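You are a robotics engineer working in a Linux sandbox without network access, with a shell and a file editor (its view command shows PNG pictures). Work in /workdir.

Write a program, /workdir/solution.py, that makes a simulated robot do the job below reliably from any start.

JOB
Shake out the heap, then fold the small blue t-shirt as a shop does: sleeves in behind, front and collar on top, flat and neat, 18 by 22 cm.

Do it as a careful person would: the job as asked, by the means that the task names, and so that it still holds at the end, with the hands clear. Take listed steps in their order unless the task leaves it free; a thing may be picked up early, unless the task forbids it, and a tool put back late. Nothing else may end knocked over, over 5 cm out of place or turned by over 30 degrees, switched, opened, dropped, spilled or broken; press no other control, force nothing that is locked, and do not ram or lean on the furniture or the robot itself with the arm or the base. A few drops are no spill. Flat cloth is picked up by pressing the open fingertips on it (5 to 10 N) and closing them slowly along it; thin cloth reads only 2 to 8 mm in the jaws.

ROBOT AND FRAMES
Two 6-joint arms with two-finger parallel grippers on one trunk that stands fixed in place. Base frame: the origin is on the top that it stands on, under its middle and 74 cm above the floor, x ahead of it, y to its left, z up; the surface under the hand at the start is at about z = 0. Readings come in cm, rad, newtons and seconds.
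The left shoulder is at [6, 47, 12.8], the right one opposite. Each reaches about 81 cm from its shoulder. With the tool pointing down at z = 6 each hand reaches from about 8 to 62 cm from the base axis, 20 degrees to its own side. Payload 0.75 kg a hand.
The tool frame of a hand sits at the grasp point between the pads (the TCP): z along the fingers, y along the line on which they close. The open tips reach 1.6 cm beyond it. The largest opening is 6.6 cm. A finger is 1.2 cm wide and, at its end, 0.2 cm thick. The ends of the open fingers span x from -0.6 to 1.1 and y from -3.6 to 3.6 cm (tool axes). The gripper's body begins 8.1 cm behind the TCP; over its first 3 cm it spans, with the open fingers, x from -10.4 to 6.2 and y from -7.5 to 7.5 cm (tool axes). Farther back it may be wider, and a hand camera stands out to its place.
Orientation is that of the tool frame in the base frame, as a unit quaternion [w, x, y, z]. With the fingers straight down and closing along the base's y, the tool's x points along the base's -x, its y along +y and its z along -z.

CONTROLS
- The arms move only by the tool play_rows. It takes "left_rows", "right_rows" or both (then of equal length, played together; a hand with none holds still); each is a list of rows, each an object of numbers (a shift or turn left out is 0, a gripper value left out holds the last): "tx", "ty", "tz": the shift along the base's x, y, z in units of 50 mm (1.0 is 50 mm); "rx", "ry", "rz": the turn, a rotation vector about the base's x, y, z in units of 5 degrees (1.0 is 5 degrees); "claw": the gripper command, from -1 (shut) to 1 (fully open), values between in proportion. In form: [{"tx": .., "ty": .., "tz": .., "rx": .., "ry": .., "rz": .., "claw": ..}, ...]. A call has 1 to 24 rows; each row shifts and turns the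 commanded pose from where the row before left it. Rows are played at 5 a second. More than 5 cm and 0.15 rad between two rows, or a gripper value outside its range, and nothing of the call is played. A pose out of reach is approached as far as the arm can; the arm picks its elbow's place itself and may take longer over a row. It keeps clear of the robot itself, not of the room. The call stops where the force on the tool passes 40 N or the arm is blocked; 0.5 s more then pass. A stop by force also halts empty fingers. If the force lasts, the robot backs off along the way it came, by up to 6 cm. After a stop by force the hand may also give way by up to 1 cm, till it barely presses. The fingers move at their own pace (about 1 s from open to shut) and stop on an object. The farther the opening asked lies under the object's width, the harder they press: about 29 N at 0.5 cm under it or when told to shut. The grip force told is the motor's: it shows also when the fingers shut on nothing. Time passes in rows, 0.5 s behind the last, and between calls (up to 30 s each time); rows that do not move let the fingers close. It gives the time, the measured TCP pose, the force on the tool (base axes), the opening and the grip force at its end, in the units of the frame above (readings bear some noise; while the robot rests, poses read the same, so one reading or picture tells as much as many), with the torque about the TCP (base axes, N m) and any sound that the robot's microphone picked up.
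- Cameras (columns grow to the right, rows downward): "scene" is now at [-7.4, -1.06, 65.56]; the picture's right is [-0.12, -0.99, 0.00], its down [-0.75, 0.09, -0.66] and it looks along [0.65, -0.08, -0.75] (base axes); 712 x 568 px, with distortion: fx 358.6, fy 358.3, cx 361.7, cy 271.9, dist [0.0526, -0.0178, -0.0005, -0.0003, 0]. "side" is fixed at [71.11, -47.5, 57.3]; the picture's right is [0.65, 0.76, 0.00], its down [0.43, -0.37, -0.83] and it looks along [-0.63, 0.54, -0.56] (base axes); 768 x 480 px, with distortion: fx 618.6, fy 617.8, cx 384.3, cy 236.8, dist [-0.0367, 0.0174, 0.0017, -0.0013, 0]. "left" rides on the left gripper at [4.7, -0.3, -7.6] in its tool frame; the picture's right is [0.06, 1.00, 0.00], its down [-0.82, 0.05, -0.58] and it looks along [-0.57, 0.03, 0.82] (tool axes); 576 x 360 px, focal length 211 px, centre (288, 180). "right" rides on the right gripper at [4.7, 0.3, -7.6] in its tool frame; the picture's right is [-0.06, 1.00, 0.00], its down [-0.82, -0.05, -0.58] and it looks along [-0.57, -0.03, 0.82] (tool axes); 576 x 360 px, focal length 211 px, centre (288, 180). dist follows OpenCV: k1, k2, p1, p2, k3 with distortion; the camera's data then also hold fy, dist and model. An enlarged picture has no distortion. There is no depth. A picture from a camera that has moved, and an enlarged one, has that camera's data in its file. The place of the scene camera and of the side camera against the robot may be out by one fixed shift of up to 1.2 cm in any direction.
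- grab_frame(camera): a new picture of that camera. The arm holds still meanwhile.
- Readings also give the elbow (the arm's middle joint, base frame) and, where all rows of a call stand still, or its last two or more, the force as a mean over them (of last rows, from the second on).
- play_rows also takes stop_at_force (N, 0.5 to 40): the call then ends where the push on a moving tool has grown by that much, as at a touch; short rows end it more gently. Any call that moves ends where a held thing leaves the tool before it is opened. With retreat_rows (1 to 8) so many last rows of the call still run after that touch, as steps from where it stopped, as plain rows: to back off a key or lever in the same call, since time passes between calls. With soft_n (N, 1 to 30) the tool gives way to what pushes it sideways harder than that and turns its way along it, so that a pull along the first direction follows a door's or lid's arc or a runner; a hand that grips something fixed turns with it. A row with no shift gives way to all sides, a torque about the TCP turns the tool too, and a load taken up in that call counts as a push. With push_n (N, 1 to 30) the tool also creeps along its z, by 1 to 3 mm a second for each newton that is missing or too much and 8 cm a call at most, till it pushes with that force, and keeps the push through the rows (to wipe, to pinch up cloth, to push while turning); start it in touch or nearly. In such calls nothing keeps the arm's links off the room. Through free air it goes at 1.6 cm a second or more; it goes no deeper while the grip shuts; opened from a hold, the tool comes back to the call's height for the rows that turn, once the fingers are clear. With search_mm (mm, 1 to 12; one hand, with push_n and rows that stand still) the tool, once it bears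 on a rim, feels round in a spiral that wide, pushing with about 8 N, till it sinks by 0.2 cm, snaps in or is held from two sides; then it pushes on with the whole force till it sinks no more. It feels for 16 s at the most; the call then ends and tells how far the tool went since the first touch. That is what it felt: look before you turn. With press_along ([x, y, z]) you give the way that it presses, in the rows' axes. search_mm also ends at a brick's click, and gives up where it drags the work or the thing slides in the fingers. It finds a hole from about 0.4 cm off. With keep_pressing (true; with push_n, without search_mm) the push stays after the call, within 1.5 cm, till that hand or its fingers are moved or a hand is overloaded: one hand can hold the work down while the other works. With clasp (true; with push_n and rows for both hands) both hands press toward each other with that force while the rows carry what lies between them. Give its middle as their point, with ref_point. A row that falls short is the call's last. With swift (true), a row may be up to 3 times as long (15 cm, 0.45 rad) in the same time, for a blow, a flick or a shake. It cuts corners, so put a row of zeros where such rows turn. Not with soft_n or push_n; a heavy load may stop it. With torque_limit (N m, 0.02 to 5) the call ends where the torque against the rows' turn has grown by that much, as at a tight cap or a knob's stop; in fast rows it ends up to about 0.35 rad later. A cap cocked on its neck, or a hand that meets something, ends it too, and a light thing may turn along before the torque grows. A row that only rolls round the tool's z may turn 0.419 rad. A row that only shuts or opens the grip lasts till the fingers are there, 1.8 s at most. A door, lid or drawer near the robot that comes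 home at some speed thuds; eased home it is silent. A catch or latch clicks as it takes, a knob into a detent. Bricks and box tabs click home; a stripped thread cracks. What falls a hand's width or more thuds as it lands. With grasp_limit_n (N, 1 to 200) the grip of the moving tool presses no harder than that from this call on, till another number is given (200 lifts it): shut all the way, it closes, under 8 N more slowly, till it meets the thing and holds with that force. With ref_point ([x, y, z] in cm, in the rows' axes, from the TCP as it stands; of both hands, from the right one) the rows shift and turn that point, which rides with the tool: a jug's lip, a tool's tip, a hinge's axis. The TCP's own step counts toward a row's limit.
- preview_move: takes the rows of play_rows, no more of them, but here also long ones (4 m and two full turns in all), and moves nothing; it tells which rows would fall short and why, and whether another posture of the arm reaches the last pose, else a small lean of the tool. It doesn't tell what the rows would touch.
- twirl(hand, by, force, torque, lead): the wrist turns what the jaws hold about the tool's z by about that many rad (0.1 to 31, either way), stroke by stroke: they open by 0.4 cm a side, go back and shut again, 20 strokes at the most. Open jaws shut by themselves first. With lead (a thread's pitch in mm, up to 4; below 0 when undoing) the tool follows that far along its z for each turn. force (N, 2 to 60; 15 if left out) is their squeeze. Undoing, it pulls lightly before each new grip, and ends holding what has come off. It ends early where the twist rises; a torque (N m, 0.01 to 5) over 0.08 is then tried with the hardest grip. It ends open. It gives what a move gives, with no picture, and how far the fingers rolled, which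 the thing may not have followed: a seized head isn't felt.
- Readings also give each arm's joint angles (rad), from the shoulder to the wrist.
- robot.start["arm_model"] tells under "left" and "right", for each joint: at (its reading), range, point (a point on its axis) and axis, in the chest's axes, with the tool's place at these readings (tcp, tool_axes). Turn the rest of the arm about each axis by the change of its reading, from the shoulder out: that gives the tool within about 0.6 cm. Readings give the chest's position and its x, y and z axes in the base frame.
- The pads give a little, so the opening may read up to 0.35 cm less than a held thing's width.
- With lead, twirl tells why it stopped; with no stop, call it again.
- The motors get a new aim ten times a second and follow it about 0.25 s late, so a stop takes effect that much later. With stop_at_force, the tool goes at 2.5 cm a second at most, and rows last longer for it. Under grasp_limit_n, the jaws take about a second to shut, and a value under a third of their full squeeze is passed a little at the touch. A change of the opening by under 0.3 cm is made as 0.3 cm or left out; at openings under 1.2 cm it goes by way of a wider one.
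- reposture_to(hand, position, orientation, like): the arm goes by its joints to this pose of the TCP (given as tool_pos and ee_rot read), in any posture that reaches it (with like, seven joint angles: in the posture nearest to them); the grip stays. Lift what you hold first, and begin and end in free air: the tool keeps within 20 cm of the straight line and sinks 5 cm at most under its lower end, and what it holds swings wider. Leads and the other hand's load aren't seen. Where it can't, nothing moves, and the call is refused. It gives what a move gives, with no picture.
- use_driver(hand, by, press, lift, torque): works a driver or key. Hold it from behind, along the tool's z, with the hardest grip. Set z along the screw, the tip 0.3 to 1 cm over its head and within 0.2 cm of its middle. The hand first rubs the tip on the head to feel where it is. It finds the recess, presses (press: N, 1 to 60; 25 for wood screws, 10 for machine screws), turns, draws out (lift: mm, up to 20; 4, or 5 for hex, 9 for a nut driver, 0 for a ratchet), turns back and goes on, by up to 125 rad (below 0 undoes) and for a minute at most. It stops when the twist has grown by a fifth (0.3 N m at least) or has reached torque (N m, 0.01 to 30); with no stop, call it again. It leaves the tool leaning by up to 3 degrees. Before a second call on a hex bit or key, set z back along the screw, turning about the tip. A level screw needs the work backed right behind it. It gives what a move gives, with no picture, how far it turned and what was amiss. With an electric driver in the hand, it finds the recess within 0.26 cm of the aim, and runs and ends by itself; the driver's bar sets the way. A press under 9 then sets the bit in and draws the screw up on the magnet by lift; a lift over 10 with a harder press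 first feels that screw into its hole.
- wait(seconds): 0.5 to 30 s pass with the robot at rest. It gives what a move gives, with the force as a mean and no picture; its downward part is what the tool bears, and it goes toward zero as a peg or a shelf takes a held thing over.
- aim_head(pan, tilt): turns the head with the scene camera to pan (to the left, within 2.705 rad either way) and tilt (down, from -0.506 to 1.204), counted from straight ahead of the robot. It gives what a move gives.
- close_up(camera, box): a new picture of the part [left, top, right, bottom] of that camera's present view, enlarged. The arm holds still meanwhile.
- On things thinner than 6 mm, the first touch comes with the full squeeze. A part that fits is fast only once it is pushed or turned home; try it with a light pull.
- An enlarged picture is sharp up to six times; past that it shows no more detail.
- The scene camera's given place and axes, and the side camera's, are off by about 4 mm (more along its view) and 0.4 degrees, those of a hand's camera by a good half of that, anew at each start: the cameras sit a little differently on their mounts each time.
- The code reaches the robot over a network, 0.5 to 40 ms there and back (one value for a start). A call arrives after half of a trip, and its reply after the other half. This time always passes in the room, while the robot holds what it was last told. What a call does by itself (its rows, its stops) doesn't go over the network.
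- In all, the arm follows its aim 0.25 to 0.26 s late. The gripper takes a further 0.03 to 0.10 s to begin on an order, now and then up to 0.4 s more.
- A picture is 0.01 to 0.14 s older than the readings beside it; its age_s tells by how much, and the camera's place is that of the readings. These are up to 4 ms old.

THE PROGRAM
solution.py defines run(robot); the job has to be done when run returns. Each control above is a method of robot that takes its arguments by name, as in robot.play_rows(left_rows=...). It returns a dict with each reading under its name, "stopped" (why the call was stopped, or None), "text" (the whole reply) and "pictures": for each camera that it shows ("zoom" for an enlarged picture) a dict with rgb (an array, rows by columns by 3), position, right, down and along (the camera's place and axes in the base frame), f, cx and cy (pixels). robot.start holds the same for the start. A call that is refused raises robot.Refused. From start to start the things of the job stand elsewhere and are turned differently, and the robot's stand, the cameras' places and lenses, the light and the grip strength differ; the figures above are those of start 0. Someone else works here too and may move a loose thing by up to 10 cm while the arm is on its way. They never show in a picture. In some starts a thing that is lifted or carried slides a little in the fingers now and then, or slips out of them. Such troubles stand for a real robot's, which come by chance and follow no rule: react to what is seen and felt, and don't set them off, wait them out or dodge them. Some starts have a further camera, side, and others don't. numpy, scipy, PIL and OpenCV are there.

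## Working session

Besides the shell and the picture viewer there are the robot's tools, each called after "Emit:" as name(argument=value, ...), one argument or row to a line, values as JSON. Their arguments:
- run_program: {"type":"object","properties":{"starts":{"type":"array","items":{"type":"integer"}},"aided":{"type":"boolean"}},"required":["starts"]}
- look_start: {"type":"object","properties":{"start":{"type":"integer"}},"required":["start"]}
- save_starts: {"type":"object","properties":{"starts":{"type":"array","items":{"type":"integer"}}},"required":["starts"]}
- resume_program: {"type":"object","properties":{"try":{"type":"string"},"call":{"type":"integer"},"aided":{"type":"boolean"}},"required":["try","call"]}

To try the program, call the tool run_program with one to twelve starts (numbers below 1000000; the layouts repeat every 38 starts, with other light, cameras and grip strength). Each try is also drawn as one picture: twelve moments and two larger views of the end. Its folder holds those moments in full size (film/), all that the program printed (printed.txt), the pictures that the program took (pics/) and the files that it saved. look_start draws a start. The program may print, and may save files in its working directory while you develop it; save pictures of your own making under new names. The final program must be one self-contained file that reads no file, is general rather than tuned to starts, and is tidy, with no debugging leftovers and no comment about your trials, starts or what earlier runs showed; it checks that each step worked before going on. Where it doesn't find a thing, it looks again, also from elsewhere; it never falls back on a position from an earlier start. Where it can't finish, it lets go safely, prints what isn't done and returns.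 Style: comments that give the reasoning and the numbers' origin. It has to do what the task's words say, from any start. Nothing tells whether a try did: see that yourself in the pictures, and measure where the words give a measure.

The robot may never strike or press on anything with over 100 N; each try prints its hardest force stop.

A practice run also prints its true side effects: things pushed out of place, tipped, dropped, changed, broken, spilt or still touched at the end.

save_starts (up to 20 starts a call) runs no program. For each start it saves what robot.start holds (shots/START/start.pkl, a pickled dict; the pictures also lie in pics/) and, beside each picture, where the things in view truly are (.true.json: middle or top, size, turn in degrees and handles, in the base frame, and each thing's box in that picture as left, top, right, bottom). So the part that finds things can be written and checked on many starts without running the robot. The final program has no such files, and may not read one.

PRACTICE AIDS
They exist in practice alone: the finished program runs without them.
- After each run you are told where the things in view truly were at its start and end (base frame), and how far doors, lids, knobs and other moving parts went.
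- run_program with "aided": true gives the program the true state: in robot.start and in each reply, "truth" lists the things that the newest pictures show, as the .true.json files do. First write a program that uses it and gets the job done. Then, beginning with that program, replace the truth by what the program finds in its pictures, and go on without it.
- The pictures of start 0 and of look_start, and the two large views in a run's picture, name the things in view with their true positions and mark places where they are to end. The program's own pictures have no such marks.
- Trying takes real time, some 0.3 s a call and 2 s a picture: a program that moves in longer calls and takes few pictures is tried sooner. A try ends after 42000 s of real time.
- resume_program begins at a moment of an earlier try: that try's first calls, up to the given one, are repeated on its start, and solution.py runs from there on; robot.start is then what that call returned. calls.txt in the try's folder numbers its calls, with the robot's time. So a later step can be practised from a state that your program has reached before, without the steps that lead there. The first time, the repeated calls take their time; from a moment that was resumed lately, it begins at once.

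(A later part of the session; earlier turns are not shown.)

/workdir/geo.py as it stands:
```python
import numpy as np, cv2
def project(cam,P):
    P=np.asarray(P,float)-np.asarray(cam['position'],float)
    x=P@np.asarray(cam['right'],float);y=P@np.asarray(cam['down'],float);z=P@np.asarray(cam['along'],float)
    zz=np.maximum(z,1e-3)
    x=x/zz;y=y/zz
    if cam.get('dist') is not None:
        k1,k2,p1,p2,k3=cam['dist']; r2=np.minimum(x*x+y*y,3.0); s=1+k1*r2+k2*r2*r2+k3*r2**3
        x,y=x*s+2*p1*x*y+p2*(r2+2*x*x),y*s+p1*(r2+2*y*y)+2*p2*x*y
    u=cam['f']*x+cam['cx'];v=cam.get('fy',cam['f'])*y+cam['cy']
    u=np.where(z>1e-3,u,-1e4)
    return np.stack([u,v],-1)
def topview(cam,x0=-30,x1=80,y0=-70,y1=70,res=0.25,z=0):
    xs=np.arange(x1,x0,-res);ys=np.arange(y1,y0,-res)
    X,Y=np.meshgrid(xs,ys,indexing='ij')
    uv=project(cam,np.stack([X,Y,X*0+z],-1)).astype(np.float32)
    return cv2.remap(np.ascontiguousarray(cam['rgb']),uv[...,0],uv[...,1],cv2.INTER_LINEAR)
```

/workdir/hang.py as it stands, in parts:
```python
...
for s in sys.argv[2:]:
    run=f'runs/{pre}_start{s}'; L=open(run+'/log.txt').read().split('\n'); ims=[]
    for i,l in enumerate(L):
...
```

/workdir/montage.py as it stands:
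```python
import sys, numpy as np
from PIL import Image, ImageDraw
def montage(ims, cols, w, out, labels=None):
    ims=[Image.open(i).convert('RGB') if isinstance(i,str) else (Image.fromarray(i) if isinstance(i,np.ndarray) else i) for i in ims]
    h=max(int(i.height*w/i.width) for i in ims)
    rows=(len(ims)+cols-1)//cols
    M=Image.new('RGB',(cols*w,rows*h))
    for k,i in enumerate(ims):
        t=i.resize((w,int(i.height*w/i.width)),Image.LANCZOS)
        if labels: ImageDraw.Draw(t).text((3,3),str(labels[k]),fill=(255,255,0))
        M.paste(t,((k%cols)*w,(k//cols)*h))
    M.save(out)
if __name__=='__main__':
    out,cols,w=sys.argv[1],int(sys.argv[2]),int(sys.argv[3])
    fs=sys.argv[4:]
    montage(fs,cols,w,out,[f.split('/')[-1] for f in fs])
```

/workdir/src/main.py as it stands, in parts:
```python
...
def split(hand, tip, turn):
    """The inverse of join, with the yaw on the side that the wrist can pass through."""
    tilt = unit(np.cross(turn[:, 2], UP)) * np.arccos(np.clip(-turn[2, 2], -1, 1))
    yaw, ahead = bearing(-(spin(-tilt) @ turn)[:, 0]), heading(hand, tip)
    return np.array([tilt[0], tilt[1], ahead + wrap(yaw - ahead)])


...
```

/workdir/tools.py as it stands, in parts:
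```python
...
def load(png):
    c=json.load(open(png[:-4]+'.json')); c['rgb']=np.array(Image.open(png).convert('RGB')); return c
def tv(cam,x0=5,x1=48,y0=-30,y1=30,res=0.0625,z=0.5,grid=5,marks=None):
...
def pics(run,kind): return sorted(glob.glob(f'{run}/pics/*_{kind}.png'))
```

```bash
cd /workdir && cat > seq.py <<'E'
"""seq.py RUNPREFIX starts... : one row per start with the top views at each look (zoom)"""
import sys,glob,re,numpy as np,cv2
from tools import *
from PIL import Image
pre=sys.argv[1]; rows=[]
for s in sys.argv[2:]:
    run=f'runs/{pre}_start{s}'
    z=pics(run,'zoom')[1:]
    ims=[tv(load(p),0,58,-30,26,0.25,0.5,10) for p in z]
    for im,p in zip(ims,z): cv2.putText(im,s+' '+p.split('/')[-1][:3],(140,14),0,0.5,(255,255,0),2)
    rows+=[ims[i:i+9] for i in range(0,len(ims),9)]
n=max(len(r) for r in rows)
Image.fromarray(np.vstack([np.hstack(r+[r[0]*0]*(n-len(r))) for r in rows])).save('v/seq.png')
E
python3 seq.py 010 114 115 119 125 128 129 141; for s in 114 115 119 125 128 129 141; do echo "#### $s"; grep -E '^(V|spread|fold|side|RESULT|MISHAP|SLIP|EMPTY|TURN|Trace)|stop=[^N]' runs/010_start$s/log.txt | cut -c1-160; done; grep -h '     |' runs/010_*/log.txt | cut -c1-150 | sed 's/[0-9.]\+/N/g' | sort | uniq -c | sort -rn | head
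```

```text
#### 114
V {'lean': 0.6, 'arc': 0.7, 'hem': (0.5, 0.5, 0.78), 'over': 0.85, 'diag': 0.8, 'endlean': 0.2, 'tmax': 115, 'rounds': 6}
spread? [33.95, -5.64, 0.0] -9.81 width 15.65 length 21.01 low 0.52 high 0.01 sleeves [9.01, 8.5]
spread? [6.36, -5.23, 0.0] 2.15 width 30.63 length 43.96 low 1.0 high 1.0 sleeves [20.98, 23.06]
fold [14.44, -0.07] other [-14.64, 0.01] goal 24.32 spare 4.36 2.47
fold [8.73, 0.04] other [-15.31, 0.02] goal 24.32 spare -0.18 0.25
side done: width 23.95 goal 24.32 length 43.39 lines [11.65, 0.03] [-10.8, -0.13]
fold [-7.97, 0.0] other [9.57, 0.08] goal 18.0 spare -0.32 1.79
fold [-6.97, 0.03] other [9.68, 0.08] goal 18.0 spare -1.26 0.1
side done: width 19.14 goal 18.0 length 41.28 lines [10.1, -0.03] [-10.14, 0.05]
RESULT 22.44 17.38 fill 0.93 fish 23.88
#### 115
V {'lean': 0.6, 'arc': 0.7, 'hem': (1.1, 0.5, 1.57), 'over': 0.55, 'diag': 0.8, 'endlean': 0.2, 'tmax': 115, 'rounds': 6}
spread? [19.38, 1.37, 0.0] -17.14 width 15.86 length 21.1 low 0.51 high 0.01 sleeves [9.69, 9.04]
spread? [10.67, -3.2, 0.0] -1.79 width 32.01 length 41.02 low 1.0 high 1.0 sleeves [24.78, 23.92]
fold [9.92, 0.0] other [-15.35, 0.01] goal 24.98 spare 0.29 0.13
side done: width 24.75 goal 24.98 length 39.02 lines [12.17, 0.01] [-10.33, -0.35]
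fold [-7.54, 0.01] other [12.5, -0.06] goal 18.0 spare 2.09 0.57
fold [-4.86, -0.07] other [16.08, -0.17] goal 18.0 spare 3.03 0.42
fold [-0.4, -0.22] other [21.54, -0.34] goal 18.0 spare 4.05 1.11
side done: width 18.98 goal 18.0 length 39.06 lines [9.96, -0.04] [-9.49, 0.01]
RESULT 21.18 17.75 fill 0.93 fish 0.0
#### 119
V {'lean': 0.6, 'arc': 0.7, 'hem': (0.0, 1.2, 0.0), 'over': 0.55, 'diag': 0.0, 'endlean': 0.2, 'tmax': 115, 'rounds': 6}
spread? [18.3, 3.53, 0.0] -5.26 width 15.92 length 21.19 low 0.52 high 0.01 sleeves [9.25, 9.05]
  [6] t=5.5 rows=9 stop=stopped in row 7 (left hand): the force on the tool passed its limit at 52 N (the readings are from after the stop); the commanded pose 
MISHAP a hand did not get to the cloth
spread? [18.64, 3.58, 0.0] -5.69 width 15.9 length 20.87 low 0.51 high 0.0 sleeves [9.23, 9.11]
spread? [9.53, -3.82, 0.0] 2.45 width 32.0 length 43.77 low 1.0 high 1.0 sleeves [25.24, 24.45]
fold [9.28, 0.02] other [-14.17, -0.02] goal 25.0 spare -1.5 -0.26
side done: width 24.43 goal 25.0 length 43.36 lines [12.03, 0.01] [-10.36, -0.2]
fold [-6.87, 0.02] other [11.68, -0.04] goal 18.0 spare 0.52 -1.18
fold [-6.42, 0.01] other [11.77, -0.04] goal 18.0 spare 0.17 -1.22
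side done: width 17.37 goal 18.0 length 41.8 lines [8.61, -0.0] [-8.72, 0.0]
RESULT 20.61 20.4 fill 0.96 fish 0.0
#### 125
V {'lean': 0.25, 'arc': 0.4, 'hem': (0.5, 0.5, 0.78), 'over': 0.55, 'diag': 0.8, 'endlean': 0.2, 'tmax': 115, 'rounds': 6}
spread? [21.87, -3.68, 0.0] -10.77 width 15.96 length 21.58 low 0.54 high 0.01 sleeves [9.51, 8.65]
spread? [7.75, -3.47, 0.0] 0.67 width 31.92 length 44.92 low 1.0 high 1.0 sleeves [25.29, 23.93]
fold [8.05, 0.05] other [-14.4, -0.02] goal 24.98 spare -2.44 -0.41
side done: width 24.54 goal 24.98 length 44.24 lines [12.49, -0.01] [-11.35, -0.1]
fold [-4.92, -0.06] other [12.88, -0.07] goal 18.0 spare -0.21 -0.43
side done: width 17.31 goal 18.0 length 43.74 lines [8.84, -0.0] [-8.25, -0.03]
RESULT 20.83 18.93 fill 0.95 fish 31.28
#### 128
V {'lean': 0.25, 'arc': 0.7, 'hem': (0.5, 0.5, 0.78), 'over': 0.85, 'diag': 0.0, 'endlean': 0.2, 'tmax': 115, 'rounds': 6}
spread? [20.96, 9.89, 0.0] -7.5 width 15.89 length 21.37 low 0.54 high 0.01 sleeves [9.93, 9.18]
TURN
spread? [8.22, -2.82, 0.0] -6.06 width 31.95 length 41.46 low 1.0 high 1.0 sleeves [25.18, 19.42]
fold [9.85, 0.01] other [-14.31, -0.05] goal 24.96 spare -0.84 0.78
fold [9.48, 0.0] other [-14.29, -0.05] goal 24.96 spare -1.23 0.24
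side done: width 24.24 goal 24.96 length 41.25 lines [12.25, -0.0] [-10.24, -0.19]
fold [-7.39, -0.0] other [12.4, -0.07] goal 18.0 spare 1.69 -0.26
fold [-4.92, -0.07] other [14.25, -0.12] goal 18.0 spare 1.1 -0.32
fold [-3.02, -0.13] other [16.17, -0.18] goal 18.0 spare 1.13 -0.16
side done: width 18.86 goal 18.0 length 41.08 lines [9.85, -0.03] [-9.43, 0.02]
RESULT 22.28 20.89 fill 0.9 fish 26.64
#### 129
V {'lean': 0.25, 'arc': 0.7, 'hem': (1.1, 0.5, 1.57), 'over': 0.85, 'diag': 0.0, 'endlean': 0.7, 'tmax': 115, 'rounds': 6}
spread? [22.32, 8.26, 0.0] -23.37 width 15.61 length 20.89 low 0.5 high 0.0 sleeves [10.44, 8.78]
spread? [9.39, -3.81, 0.0] -0.89 width 31.82 length 41.08 low 1.0 high 1.0 sleeves [24.89, 24.72]
fold [10.07, 0.0] other [-14.47, -0.03] goal 24.91 spare -0.35 0.55
fold [9.76, 0.0] other [-14.64, -0.02] goal 24.91 spare -0.49 0.09
side done: width 24.36 goal 24.91 length 40.69 lines [12.22, -0.0] [-10.68, -0.16]
fold [-7.25, 0.05] other [12.67, -0.08] goal 18.0 spare 1.75 -1.48
fold [-4.95, -0.04] other [12.59, -0.07] goal 18.0 spare -0.49 -1.29
side done: width 16.33 goal 18.0 length 40.42 lines [8.02, 0.02] [-8.03, -0.01]
RESULT 22.85 18.8 fill 0.88 fish 0.0
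#### 141
V {'lean': 0.6, 'arc': 0.4, 'hem': (1.1, 0.5, 1.57), 'over': 0.85, 'diag': 0.8, 'endlean': 0.2, 'tmax': 115, 'rounds': 6}
spread? [10.54, -13.88, 0.0] -3.29 width 16.84 length 19.38 low 0.51 high 0.0 sleeves [12.41, 11.41]
spread? [7.58, 2.77, 0.0] -2.06 width 31.73 length 40.76 low 1.0 high 1.0 sleeves [24.92, 23.87]
fold [9.44, 0.04] other [-15.99, 0.04] goal 24.86 spare 0.56 0.55
fold [8.77, 0.04] other [-16.41, 0.06] goal 24.86 spare 0.31 -0.31
fold [8.35, 0.05] other [-16.61, 0.07] goal 24.86 spare 0.08 -0.43
side done: width 24.51 goal 24.86 length 39.37 lines [12.28, -0.0] [-9.82, -0.33]
fold [-6.24, -0.02] other [12.89, -0.06] goal 18.0 spare 1.01 0.16
fold [-5.83, -0.02] other [12.99, -0.06] goal 18.0 spare 0.7 -0.11
fold [-5.68, -0.03] other [13.07, -0.06] goal 18.0 spare 0.64 -0.1
side done: width 15.97 goal 18.0 length 39.59 lines [7.41, 0.05] [-7.58, -0.05]
RESULT 20.19 17.18 fill 0.92 fish 32.76
     61      | stops so far: N, the hardest at N N
      5      | the right forearm leant on something, up to N N
      5      | right hand out of reach, approached as far as the arm can: row N (row N: the arm would meet the robot's body; short by N cm and N rad)
      1      | stopped in row N (left hand): the force on the tool passed its limit at N N (the readings are from after the stop); the commanded pose is now 
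```

View /workdir/v/seq.png

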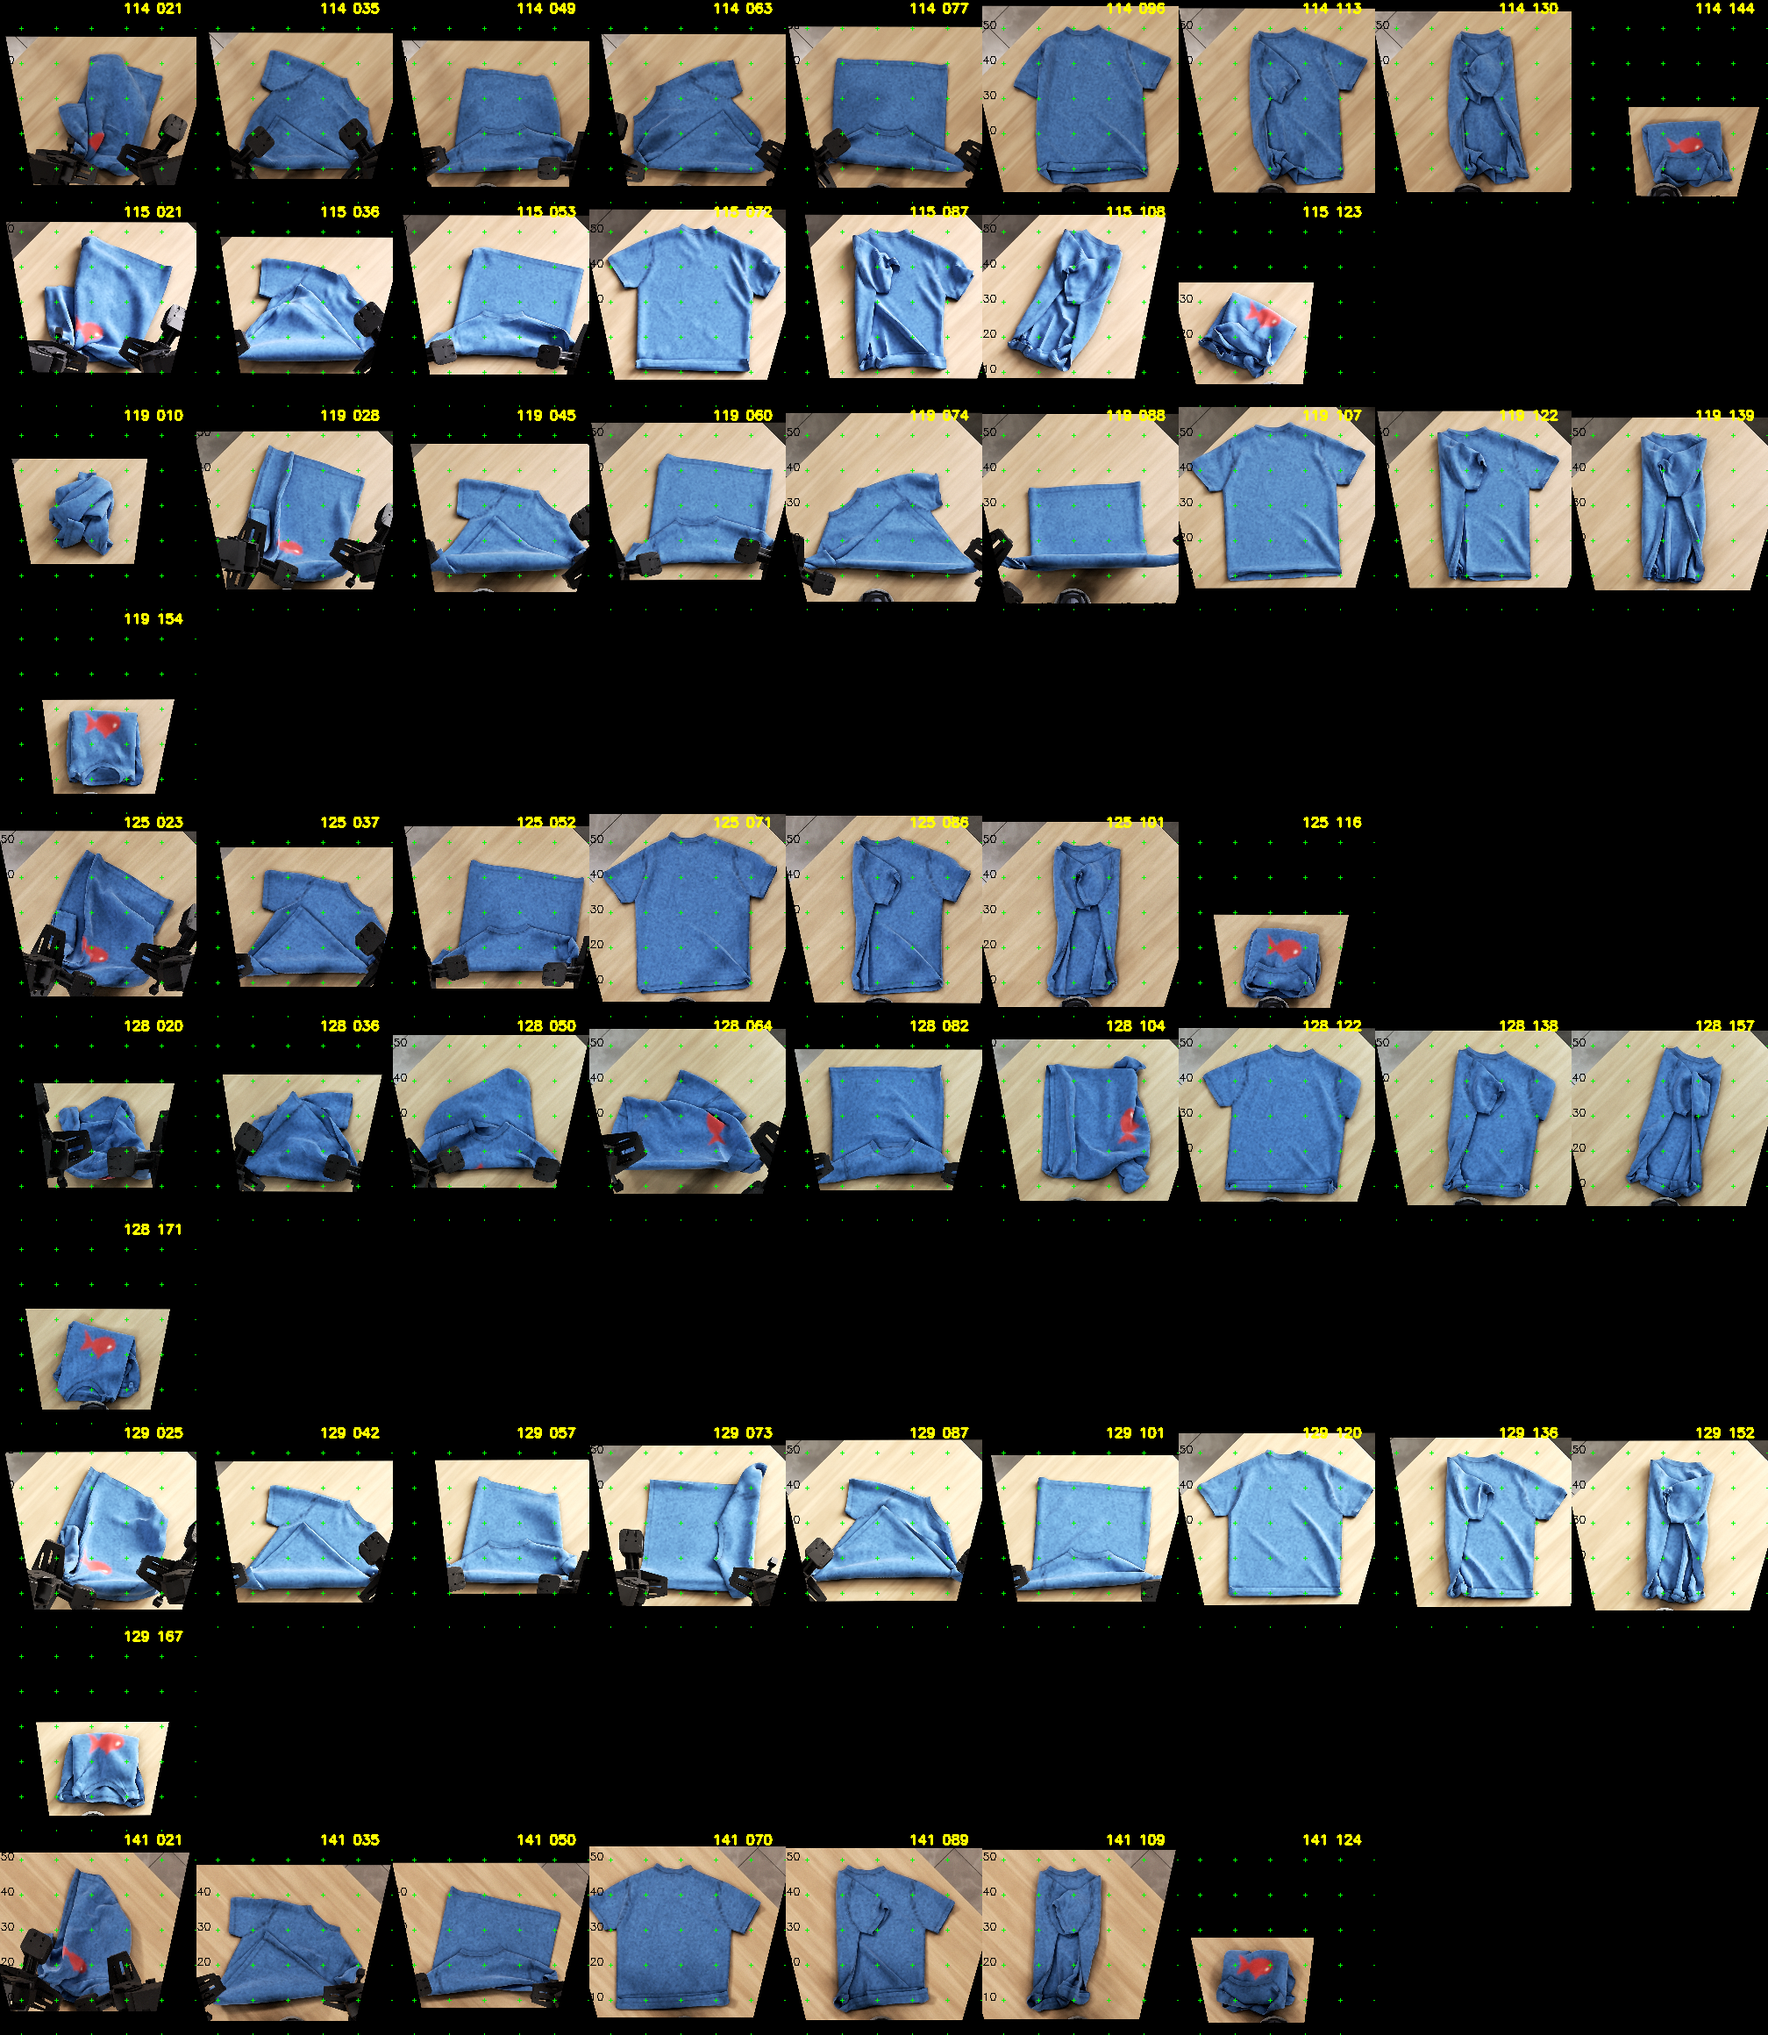

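```bash
cd /workdir && wc -l src/main.py && sed -n 1,420p src/main.py
```

```text
923 src/main.py
"""Shake out a heaped T-shirt and fold it as a shop does."""
from collections import namedtuple

import cv2
import numpy as np
from scipy import ndimage
from scipy.spatial.transform import Rotation

V = {}  #DEV
def LOG(*a):  #DEV
    with open("log.txt", "a") as f:  #DEV
        print(*[np.round(x, 2).tolist() if isinstance(x, (np.ndarray, float, np.floating)) else x for x in a], file=f)  #DEV

BODY, LENGTH = 31.5, 42.0
WIDE, LONG = 18.0, 22.0

HANDS = ("left", "right")
SIDE = {"left": 1, "right": -1}
HAND = {1: "left", -1: "right"}
UP = np.array([0.0, 0.0, 1.0])


class Mishap(Exception):
    """A step did not work; the hands let go and the shirt is looked at afresh."""


# ---------------------------------------------------------------- geometry

def norm(v):
    return np.linalg.norm(v, axis=-1)


def unit(v):
    return v / np.maximum(norm(v), 1e-9)[..., None]


def wrap(angle):
    return (angle + np.pi) % (2 * np.pi) - np.pi


def bearing(v):
    return np.arctan2(v[..., 1], v[..., 0])


def flat(angle):
    return np.stack([np.cos(angle), np.sin(angle), np.zeros_like(angle)], -1)


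def level(point, z):
    return np.array([point[0], point[1], z], float)


def spin(vectors):
    vectors = np.asarray(vectors, float)
    return Rotation.from_rotvec(vectors.reshape(-1, 3)).as_matrix().reshape(vectors.shape + (3,))


def turns_between(matrices):
    return Rotation.from_matrix(matrices[1:] @ matrices[:-1].transpose(0, 2, 1)).as_rotvec()


def mesh(*axes):
    return np.meshgrid(*axes, indexing="ij")


class Frame:
    """Axes on the table: u runs from the hem toward the collar, w to its left."""

    def __init__(self, origin, angle):
        self.origin, self.angle = level(origin, 0), float(angle)
        self.u, self.w = flat(self.angle), flat(self.angle + np.pi / 2)

    def at(self, u, w, z=0.0):
        u, w, z = (np.asarray(a, float)[..., None] for a in (u, w, z))
        return self.origin + u * self.u + w * self.w + z * UP

    def of(self, points):
        return (points - self.origin) @ self.u, (points - self.origin) @ self.w


# ---------------------------------------------------------------- the arms

SHOULDER = {h: np.array([6.0, 47.0 * SIDE[h], 12.8]) for h in HANDS}
UPPER, FORE, WRIST, FINGER = 30.6, 30.0, 20.0, 1.6
DOWN = np.diag([-1.0, 1.0, -1.0])
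GRIPPER = np.array([[0, 0, -1.6, 1.2], [0, 0, -4.6, 2.6], [0, -2.5, -7.6, 2.5], [0, 2.5, -7.6, 2.5],
                    [0, -5.2, -11.4, 2.8], [0, 5.2, -11.4, 2.8], [0, 0, -11.6, 4], [-7.6, 0, -12.6, 3.6],
                    [4.2, 0, -10.6, 2.4], [0, 0, -16.6, 3.8], [0, 0, -21.6, 3.8]])
FIXTURES = np.array([[0, 0, 2, 5.5], [-0.5, 0, 8, 4], [-2.5, 0, 14, 3], [-4.5, 0, 20, 2.5], [-6, 0, 26, 2.5],
                     [6, 47, 5, 9.5], [6, -47, 5, 9.5]])


def heading(hand, tip):
    return bearing(tip - SHOULDER[hand])


def posture(hand, tip, turn):
    """(how far a pose lies beyond the joints' ranges, the elbow's place)."""
    wrist = tip - (WRIST + FINGER) * turn[..., 2] - SHOULDER[hand]
    far, out = norm(wrist), flat(bearing(wrist))
    span = np.clip(far, 8, UPPER + FORE - 0.01)
    upper = np.arccos(wrist[..., 2] / far) - np.arccos((UPPER**2 + span**2 - FORE**2) / (2 * UPPER * span))
    elbow = UPPER * (np.sin(upper)[..., None] * out + np.cos(upper)[..., None] * UP)
    fore, across = unit(wrist - elbow), np.cross(UP, out)
    along = lambda a, b: (a * b).sum(-1)
    pitch = np.arccos(np.clip(along(fore, turn[..., 2]), -1, 1))
    twist = np.arctan2(along(across, turn[..., 2]), along(np.cross(across, fore), turn[..., 2]))
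    roll = np.arctan2(along(fore, turn[..., 1]), -along(fore, turn[..., 0]))
    beyond = [(far - 59.4) / WRIST, (14 - far) / WRIST, upper - 1.35, pitch - 2.1, 0.25 - pitch,
              abs(twist) - 2.0, abs(roll) - 2.5]
    return np.maximum(beyond, 0).sum(0), SHOULDER[hand] + elbow


def spheres(hand, tip, turn):
    """Balls (x, y, z, radius) that cover the gripper and the forearm."""
    centres = np.asarray(tip)[..., None, :] + GRIPPER[:, :3] @ np.swapaxes(turn, -1, -2)
    wrist, elbow = centres[..., -1:, :], posture(hand, tip, turn)[1][..., None, :]
    centres = np.concatenate([centres, wrist + np.linspace(1 / 6, 1, 6)[:, None] * (elbow - wrist)], -2)
    radii = np.broadcast_to(np.r_[GRIPPER[:, 3], [3.8] * 6][:, None], centres.shape[:-1] + (1,))
    return np.concatenate([centres, radii], -1)


def gap(a, b):
    a, b = a[..., :, None, :], b[..., None, :, :]
    return (norm(a[..., :3] - b[..., :3]) - a[..., 3] - b[..., 3]).min((-1, -2))


def join(angles):
    """The tool's turn from (tilt about x, tilt about y, yaw)."""
    angles = np.asarray(angles, float)
    return spin(angles * [1, 1, 0]) @ spin(angles * UP) @ DOWN


def split(hand, tip, turn):
    """The inverse of join, with the yaw on the side that the wrist can pass through."""
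    tilt = unit(np.cross(turn[:, 2], UP)) * np.arccos(np.clip(-turn[2, 2], -1, 1))
    yaw, ahead = bearing(-(spin(-tilt) @ turn)[:, 0]), heading(hand, tip)
    return np.array([tilt[0], tilt[1], ahead + wrap(yaw - ahead)])


def within_reach(hand, tips, angles):
    """The turns for a path, each leaned in the arm's plane as little as its reach needs."""
    ahead, leans = heading(hand, tips), np.arange(-0.9, 1.5, 0.03)
    angles = np.c_[angles[:, :2], ahead + np.clip(angles[:, 2] - ahead, -2.4, 2.4)]
    turns = spin(flat(ahead - np.pi / 2)[:, None] * leans[:, None]) @ join(angles)[:, None]
    best = np.argmin(50 * posture(hand, tips[:, None], turns)[0] + abs(leans), 1)
    return turns[np.arange(len(tips)), best]


def best_turns(options, obstacles=FIXTURES):
    """(cost, turns) of the cheapest poses that are in reach and clear; options: hand -> (tip, turns, costs)."""
    kept = []
    for hand, (tip, turns, costs) in options.items():
        balls = spheres(hand, tip, turns)
        fine = (posture(hand, tip, turns)[0] == 0) & (gap(balls, obstacles) > 1.2)
        fine &= (balls[:, 2:, 2] - balls[:, 2:, 3]).min(1) > 1
        order = np.flatnonzero(fine)[np.argsort(costs[fine])][:250]
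        if not len(order):
            return np.inf, None
        kept.append((costs[order], turns[order], balls[order]))
    if len(kept) == 1:
        return kept[0][0][0], dict.fromkeys(options, kept[0][1][0])
    best, (costs, turns, balls) = (np.inf, None), kept[1]
    for cost, turn, own in zip(*kept[0]):
        if cost + costs[0] >= best[0]:
            break
        free = np.flatnonzero(gap(balls, own) > 1.8)
        if len(free) and cost + costs[free[0]] < best[0]:
            best = cost + costs[free[0]], dict(zip(options, (turn, turns[free[0]])))
    return best


Grip = namedtuple("Grip", "point closing inward later", defaults=(0.0,))


def plan_pinch(grips, obstacles):
    """Turns for pinching: both fingertips level, so the tool leans only about the closing line."""
    options = {}
    for hand, grip in grips.items():
        yaw, lean = (a.ravel() for a in mesh(np.radians(np.arange(0, 360, 15)), np.radians(np.arange(-48, 49, 4))))
        off = wrap(2 * yaw) / 2
        yaw = yaw + grip.closing + np.pi / 2
        turns = join(yaw[:, None] * UP) @ spin(lean[:, None] * [0, 1, 0])
        roll = wrap(yaw - heading(hand, grip.point))
        costs = 0.6 * off**2 + 1.5 * lean**2 + 0.03 * roll**2 + 0.06 * (roll + grip.later)**2
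        high = posture(hand, level(grip.point, 4), turns)[0] == 0
        options[hand] = level(grip.point, 0), turns[high], costs[high]
    return best_turns(options, obstacles)


def plan_carry(tips, wishes):
    """Turns near the wished ones for holding cloth at these places."""
    steps = np.stack([a.ravel() for a in mesh(*[np.arange(-0.9, 0.91, 0.15)] * 2, np.arange(-1.2, 1.21, 0.3))], -1)
    changes, costs = join(steps) @ DOWN, steps**2 @ [1, 1, 0.5]
    return best_turns({h: (tips[h], changes @ wishes[h], costs) for h in tips})[1] or wishes


Leg = namedtuple("Leg", "step tips turns opening", defaults=(None, None))
FAST, FREE = 4.6, 8.0


class Rig:
    """The robot, steered by the place of the fingertips."""

    def __init__(self, robot):
        self.robot, self.now = robot, dict(robot.start)
        self.n = 0  #DEV

    def turn(self, hand):
        return Rotation.from_quat(np.roll(self.now[hand + "_ee_rot"], -1)).as_matrix()

    def tip(self, hand):
        return np.array(self.now[hand + "_tool_pos"]) + FINGER * self.turn(hand)[:, 2]

    def holds(self, hand):
        return 0.08 < self.now[hand + "_gripper_width"] < 2.4

    def play(self, rows, **options):
        for first in range(0, len(next(iter(rows.values()))), 24):
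            self.now.update(self.robot.play_rows(**{h + "_rows": r[first:first + 24] for h, r in rows.items()}, **options))
            self.n += 1; r = self.now  #DEV
            LOG(f"  [{self.n}] t={r['t']} rows={len(next(iter(rows.values())))} stop={r['stopped']}", *[f"{h[0].upper()} {np.round(self.tip(h), 1).tolist()} F{r[h + '_contact_force']} w{r[h + '_gripper_width']} g{r[h + '_gripper_force']}" for h in rows])  #DEV
            for line in r["text"].split("\n"):  #DEV
                if not line.startswith(("t:", "left_", "right_", "chest", "head pan", "left joints", "right joints")): LOG("     |", line)  #DEV
            if self.now["stopped"]:
                return False
        return True

    def move(self, *legs):
        """Follow the legs from the measured pose; False if the call was stopped."""
        hands, swift = list(legs[0].tips), any(leg.step > FAST for leg in legs)
        rows = {h: [] for h in hands}
        pose = {h: (self.tip(h), self.turn(h)) for h in hands}
        aim = {h: split(h, *pose[h]) for h in hands}
        t = np.linspace(0, 1, 61)
        for leg in legs:
            paths, effort = {}, 0
            for h in hands:
                marks = np.vstack([pose[h][0], leg.tips[h]])
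                tips = np.stack([np.interp(t, np.linspace(0, 1, len(marks)), m) for m in marks.T], -1)
                start, aim[h] = aim[h], split(h, tips[-1], leg.turns[h]) if leg.turns else aim[h]
                turns = within_reach(h, tips, start + t[:, None] * (aim[h] - start))
                turns[0] = pose[h][1]
                paths[h], pose[h] = (tips - FINGER * turns[..., 2], turns), (tips[-1], turns[-1])
                effort = np.maximum(effort, np.maximum(norm(np.diff(tips, axis=0)) / leg.step,
                                                       norm(turns_between(turns)) / (0.03 * max(leg.step, FAST))))
            effort = np.r_[0, np.cumsum(effort + 1e-6)]
            stops = np.interp(np.linspace(0, effort[-1], int(effort[-1] + 0.9) + 1 or 2), effort, np.arange(len(t)))
            stops = np.unique(np.r_[np.round(stops), len(t) - 1].astype(int))
            moves = {h: np.c_[np.diff(p[stops], axis=0), turns_between(r[stops])] for h, (p, r) in paths.items()}
            parts = np.max([np.maximum(norm(m[:, :3]) / 4.99, norm(m[:, 3:]) / 0.149) for m in moves.values()], 0)
            parts = np.maximum(np.ceil(parts / (3 if swift else 1)), 1).astype(int)
            for h, m in moves.items():
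                for step in np.repeat(m / parts[:, None], parts, 0):
                    row = dict(zip(("tx", "ty", "tz", "rx", "ry", "rz"), (np.r_[step[:3], np.degrees(step[3:])] / 5).tolist()))
                    rows[h].append(row if leg.opening is None else {**row, "claw": leg.opening / 3.3 - 1})
        LOG("  to", *[pose[h][0] for h in hands])  #DEV
        return self.play(rows, swift=swift)

    def open(self, hands, opening):
        self.play({h: [{"claw": opening / 3.3 - 1}] for h in hands})

    def press_and_shut(self, hands):
        self.play({h: [{"tz": 0}] * 4 + [{"claw": -1}] for h in hands}, push_n=6, press_along=[0, 0, -1])

    def wait(self, seconds):
        self.now.update(self.robot.wait(seconds=seconds))
        self.n += 1  #DEV

    def plan(self, grips):
        return plan_pinch(grips, np.vstack([FIXTURES] + [spheres(h, self.tip(h), self.turn(h)) for h in HANDS if h not in grips]))

    def head(self, pan, tilt):
        self.now.update(self.robot.aim_head(pan=pan, tilt=tilt))
        self.n += 1  #DEV

    def picture(self, camera="scene"):
        """A picture with the robot's own parts blacked out."""
        reply = self.robot.grab_frame(camera=camera)
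        self.n += 1; LOG(f"  [{self.n}] pic", camera, reply.get("truth", "") if camera == "scene" else "")  #DEV
        shot = dict(reply["pictures"][camera])
        shot["rgb"] = rgb = np.array(shot["rgb"], np.uint8, order="C")
        if camera == "scene":
            for ball in np.vstack([spheres(h, self.tip(h), self.turn(h))[1:] for h in HANDS]):
                depth = (ball[:3] - shot["position"]) @ shot["along"]
                centre = tuple(int(c) for c in project(shot, ball[:3]))
                cv2.circle(rgb, centre, int(shot["f"] * (ball[3] + 0.5) / max(depth, 5)), (0, 0, 0), -1)
        else:
            half = self.now[camera + "_gripper_width"] / 2 * self.turn(camera)[:, 1]
            for side in (1, -1):
                outline = np.array([[-6, -7], [120, 22], [400, 45], [400, 300], [45, 300]]) * [side, 1]
                cv2.fillPoly(rgb, [(project(shot, self.tip(camera) + side * half) + outline).astype(np.int32)], (0, 0, 0))
        return shot


# ---------------------------------------------------------------- seeing

CELL = 0.2
GRID = np.stack(mesh(np.arange(-12, 75, CELL), np.arange(-50, 50, CELL), [0.0]), -1)[:, :, 0]
NAP = 0.5 * UP


def project(shot, points):
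    rays = points - np.asarray(shot["position"], float)
    depth = np.maximum(rays @ shot["along"], 1e-2)
    x, y = np.clip(rays @ shot["right"] / depth, -2, 2), np.clip(rays @ shot["down"] / depth, -2, 2)
    if shot.get("dist") is not None:
        k1, k2, p1, p2, k3 = shot["dist"]
        r2 = np.minimum(x * x + y * y, 2.5)
        stretch = 1 + k1 * r2 + k2 * r2**2 + k3 * r2**3
        x, y = (x * stretch + 2 * p1 * x * y + p2 * (r2 + 2 * x * x),
                y * stretch + p1 * (r2 + 2 * y * y) + 2 * p2 * x * y)
    return np.stack([shot["f"] * x + shot["cx"], shot.get("fy", shot["f"]) * y + shot["cy"]], -1)


def sample(shot, points):
    pixels = project(shot, points).astype(np.float32)
    return cv2.remap(cv2.GaussianBlur(shot["rgb"], (0, 0), 0.6), pixels[..., 0], pixels[..., 1], cv2.INTER_LINEAR)


def largest(mask):
    labels, count = ndimage.label(mask)
    return labels == 1 + np.argmax(np.bincount(labels.ravel())[1:]) if count else mask


View = namedtuple("View", "cloth fish bare")


def is_blue(colours):
    r, g, b = np.moveaxis(colours.astype(float), -1, 0)
    return (b - r > 0.3 * b + 4) & (g > r) & (b > g)


def see(shot, points=GRID + NAP):
    """What the picture shows at these points: the shirt, its red print, and what is surely not shirt."""
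    colours = sample(shot, points)
    blue, (r, g, b) = is_blue(colours), np.moveaxis(colours.astype(float), -1, 0)
    red = (r > 1.9 * g + 10) & (r > 1.5 * b) & (b > 0.7 * g)
    cloth = ndimage.binary_opening(blue | red)
    labels, _ = ndimage.label(ndimage.binary_closing(cloth, iterations=2))
    votes = np.bincount(labels[blue & (labels > 0)], minlength=2)
    shirt = ndimage.binary_fill_holes(labels == max(1, np.argmax(votes)))
    enclosed = ndimage.binary_fill_holes(ndimage.binary_closing(blue & shirt, iterations=2))
    return View(shirt, red & enclosed, ~cloth & ~shirt & (r > 45) & (r >= 0.95 * b))


def area(mask):
    return mask.sum() * CELL**2


def covers(mask, points):
    cells = np.round((points - GRID[0, 0])[..., :2] / CELL).astype(int)
    return mask[tuple(np.moveaxis(np.clip(cells, 0, np.array(mask.shape) - 1), -1, 0))]


class Table:
    """The straight edges of the table ahead of the robot."""

    def __init__(self, shot):
        rays = Frame((0, 0), 0).origin + flat(np.radians(np.arange(-62, 63)))[:, None] * np.arange(12, 85, CELL)[:, None]
        colour = sample(shot, rays).astype(float)
        unknown = ndimage.binary_dilation((colour.max(-1) == 0) | covers(see(shot).cloth, rays), np.ones((3, 21)))
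        slope = ndimage.gaussian_filter1d(np.log(colour + 10), 1.2, axis=1, order=1)
        step = (np.maximum(-slope[..., 0], 1.5 * (slope[..., 2] - slope[..., 0])) > 0.04) & ~unknown
        hits = rays[np.arange(len(rays)), np.minimum(step.argmax(1) + 1, rays.shape[1] - 1)][step.any(1)]
        self.edges, normals = [(flat(0.0), 85.0)], flat(np.radians(np.arange(-100, 100, 0.5)))
        left = hits
        while len(left) >= 10:
            offsets = normals @ left.T
            near = abs(offsets[:, :, None] - offsets[:, None, :]) < 0.4
            which, through = np.unravel_index(np.argmax(near.sum(-1) * (offsets > 25)), offsets.shape)
            on_line = near[which, through]
            if on_line.sum() < 10:
                break
            distance = offsets[which][on_line].mean()
            if (hits @ normals[which] > distance + 1.5).sum() < on_line.sum():
                self.edges.append((normals[which], distance))
            left = left[abs(offsets[which] - distance) > 1]

    def margin(self, points):
        return np.min([distance - points @ normal for normal, distance in self.edges], 0)


Corner = namedtuple("Corner", "point inward sharp")


def corners(mask):
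    """The outline's convex corners. sharp is 0 on a straight edge and 0.25 at a right angle."""
    soft = cv2.GaussianBlur(mask.astype(np.float32), (0, 0), 1.4 / CELL)
    slope = np.stack([*np.gradient(soft), np.zeros_like(soft)], -1)
    lines = cv2.findContours(mask.astype(np.uint8), cv2.RETR_EXTERNAL, cv2.CHAIN_APPROX_NONE)[0]
    if not lines:
        return []
    columns, rows = max(lines, key=len)[:, 0].T
    sharp = ndimage.gaussian_filter1d(0.53 - soft[rows, columns].astype(float), 1, mode="wrap")
    peaks = (sharp == ndimage.maximum_filter1d(sharp, int(6 / CELL), mode="wrap")) & (sharp > 0.05)
    return [Corner(GRID[r, c], unit(slope[r, c]), s) for r, c, s in zip(rows[peaks], columns[peaks], sharp[peaks])]


def outermost(mask, near, direction, radius):
    points = GRID[mask]
    points = points[norm(points - level(near, 0)) < radius]
    if not len(points):
        raise Mishap("the cloth is not where it was expected")
    return points[np.argmax(points @ direction)]


def hems(mask):
    """Frames of the outline's stretches that look like the hem, each with its two corners (left first)."""
    found = []
    tips = [c.point for c in corners(mask) if c.sharp > 0.12]
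    for left in tips:
        for right in tips:
            half = norm(left - right) / 2
            if not BODY - 3 < 2 * half < BODY + 2:
                continue
            frame = Frame((left + right) / 2, bearing(left - right) - np.pi / 2)
            share = lambda us, ws: covers(mask, frame.at(*mesh(np.linspace(*us, 20), np.linspace(*ws, 20)))).mean()
            flaws = 1 - share((1, 2.8), (2 - half, half - 2)) + share((-3, -1.2), (-half, half))
            for s in (1, -1):
```

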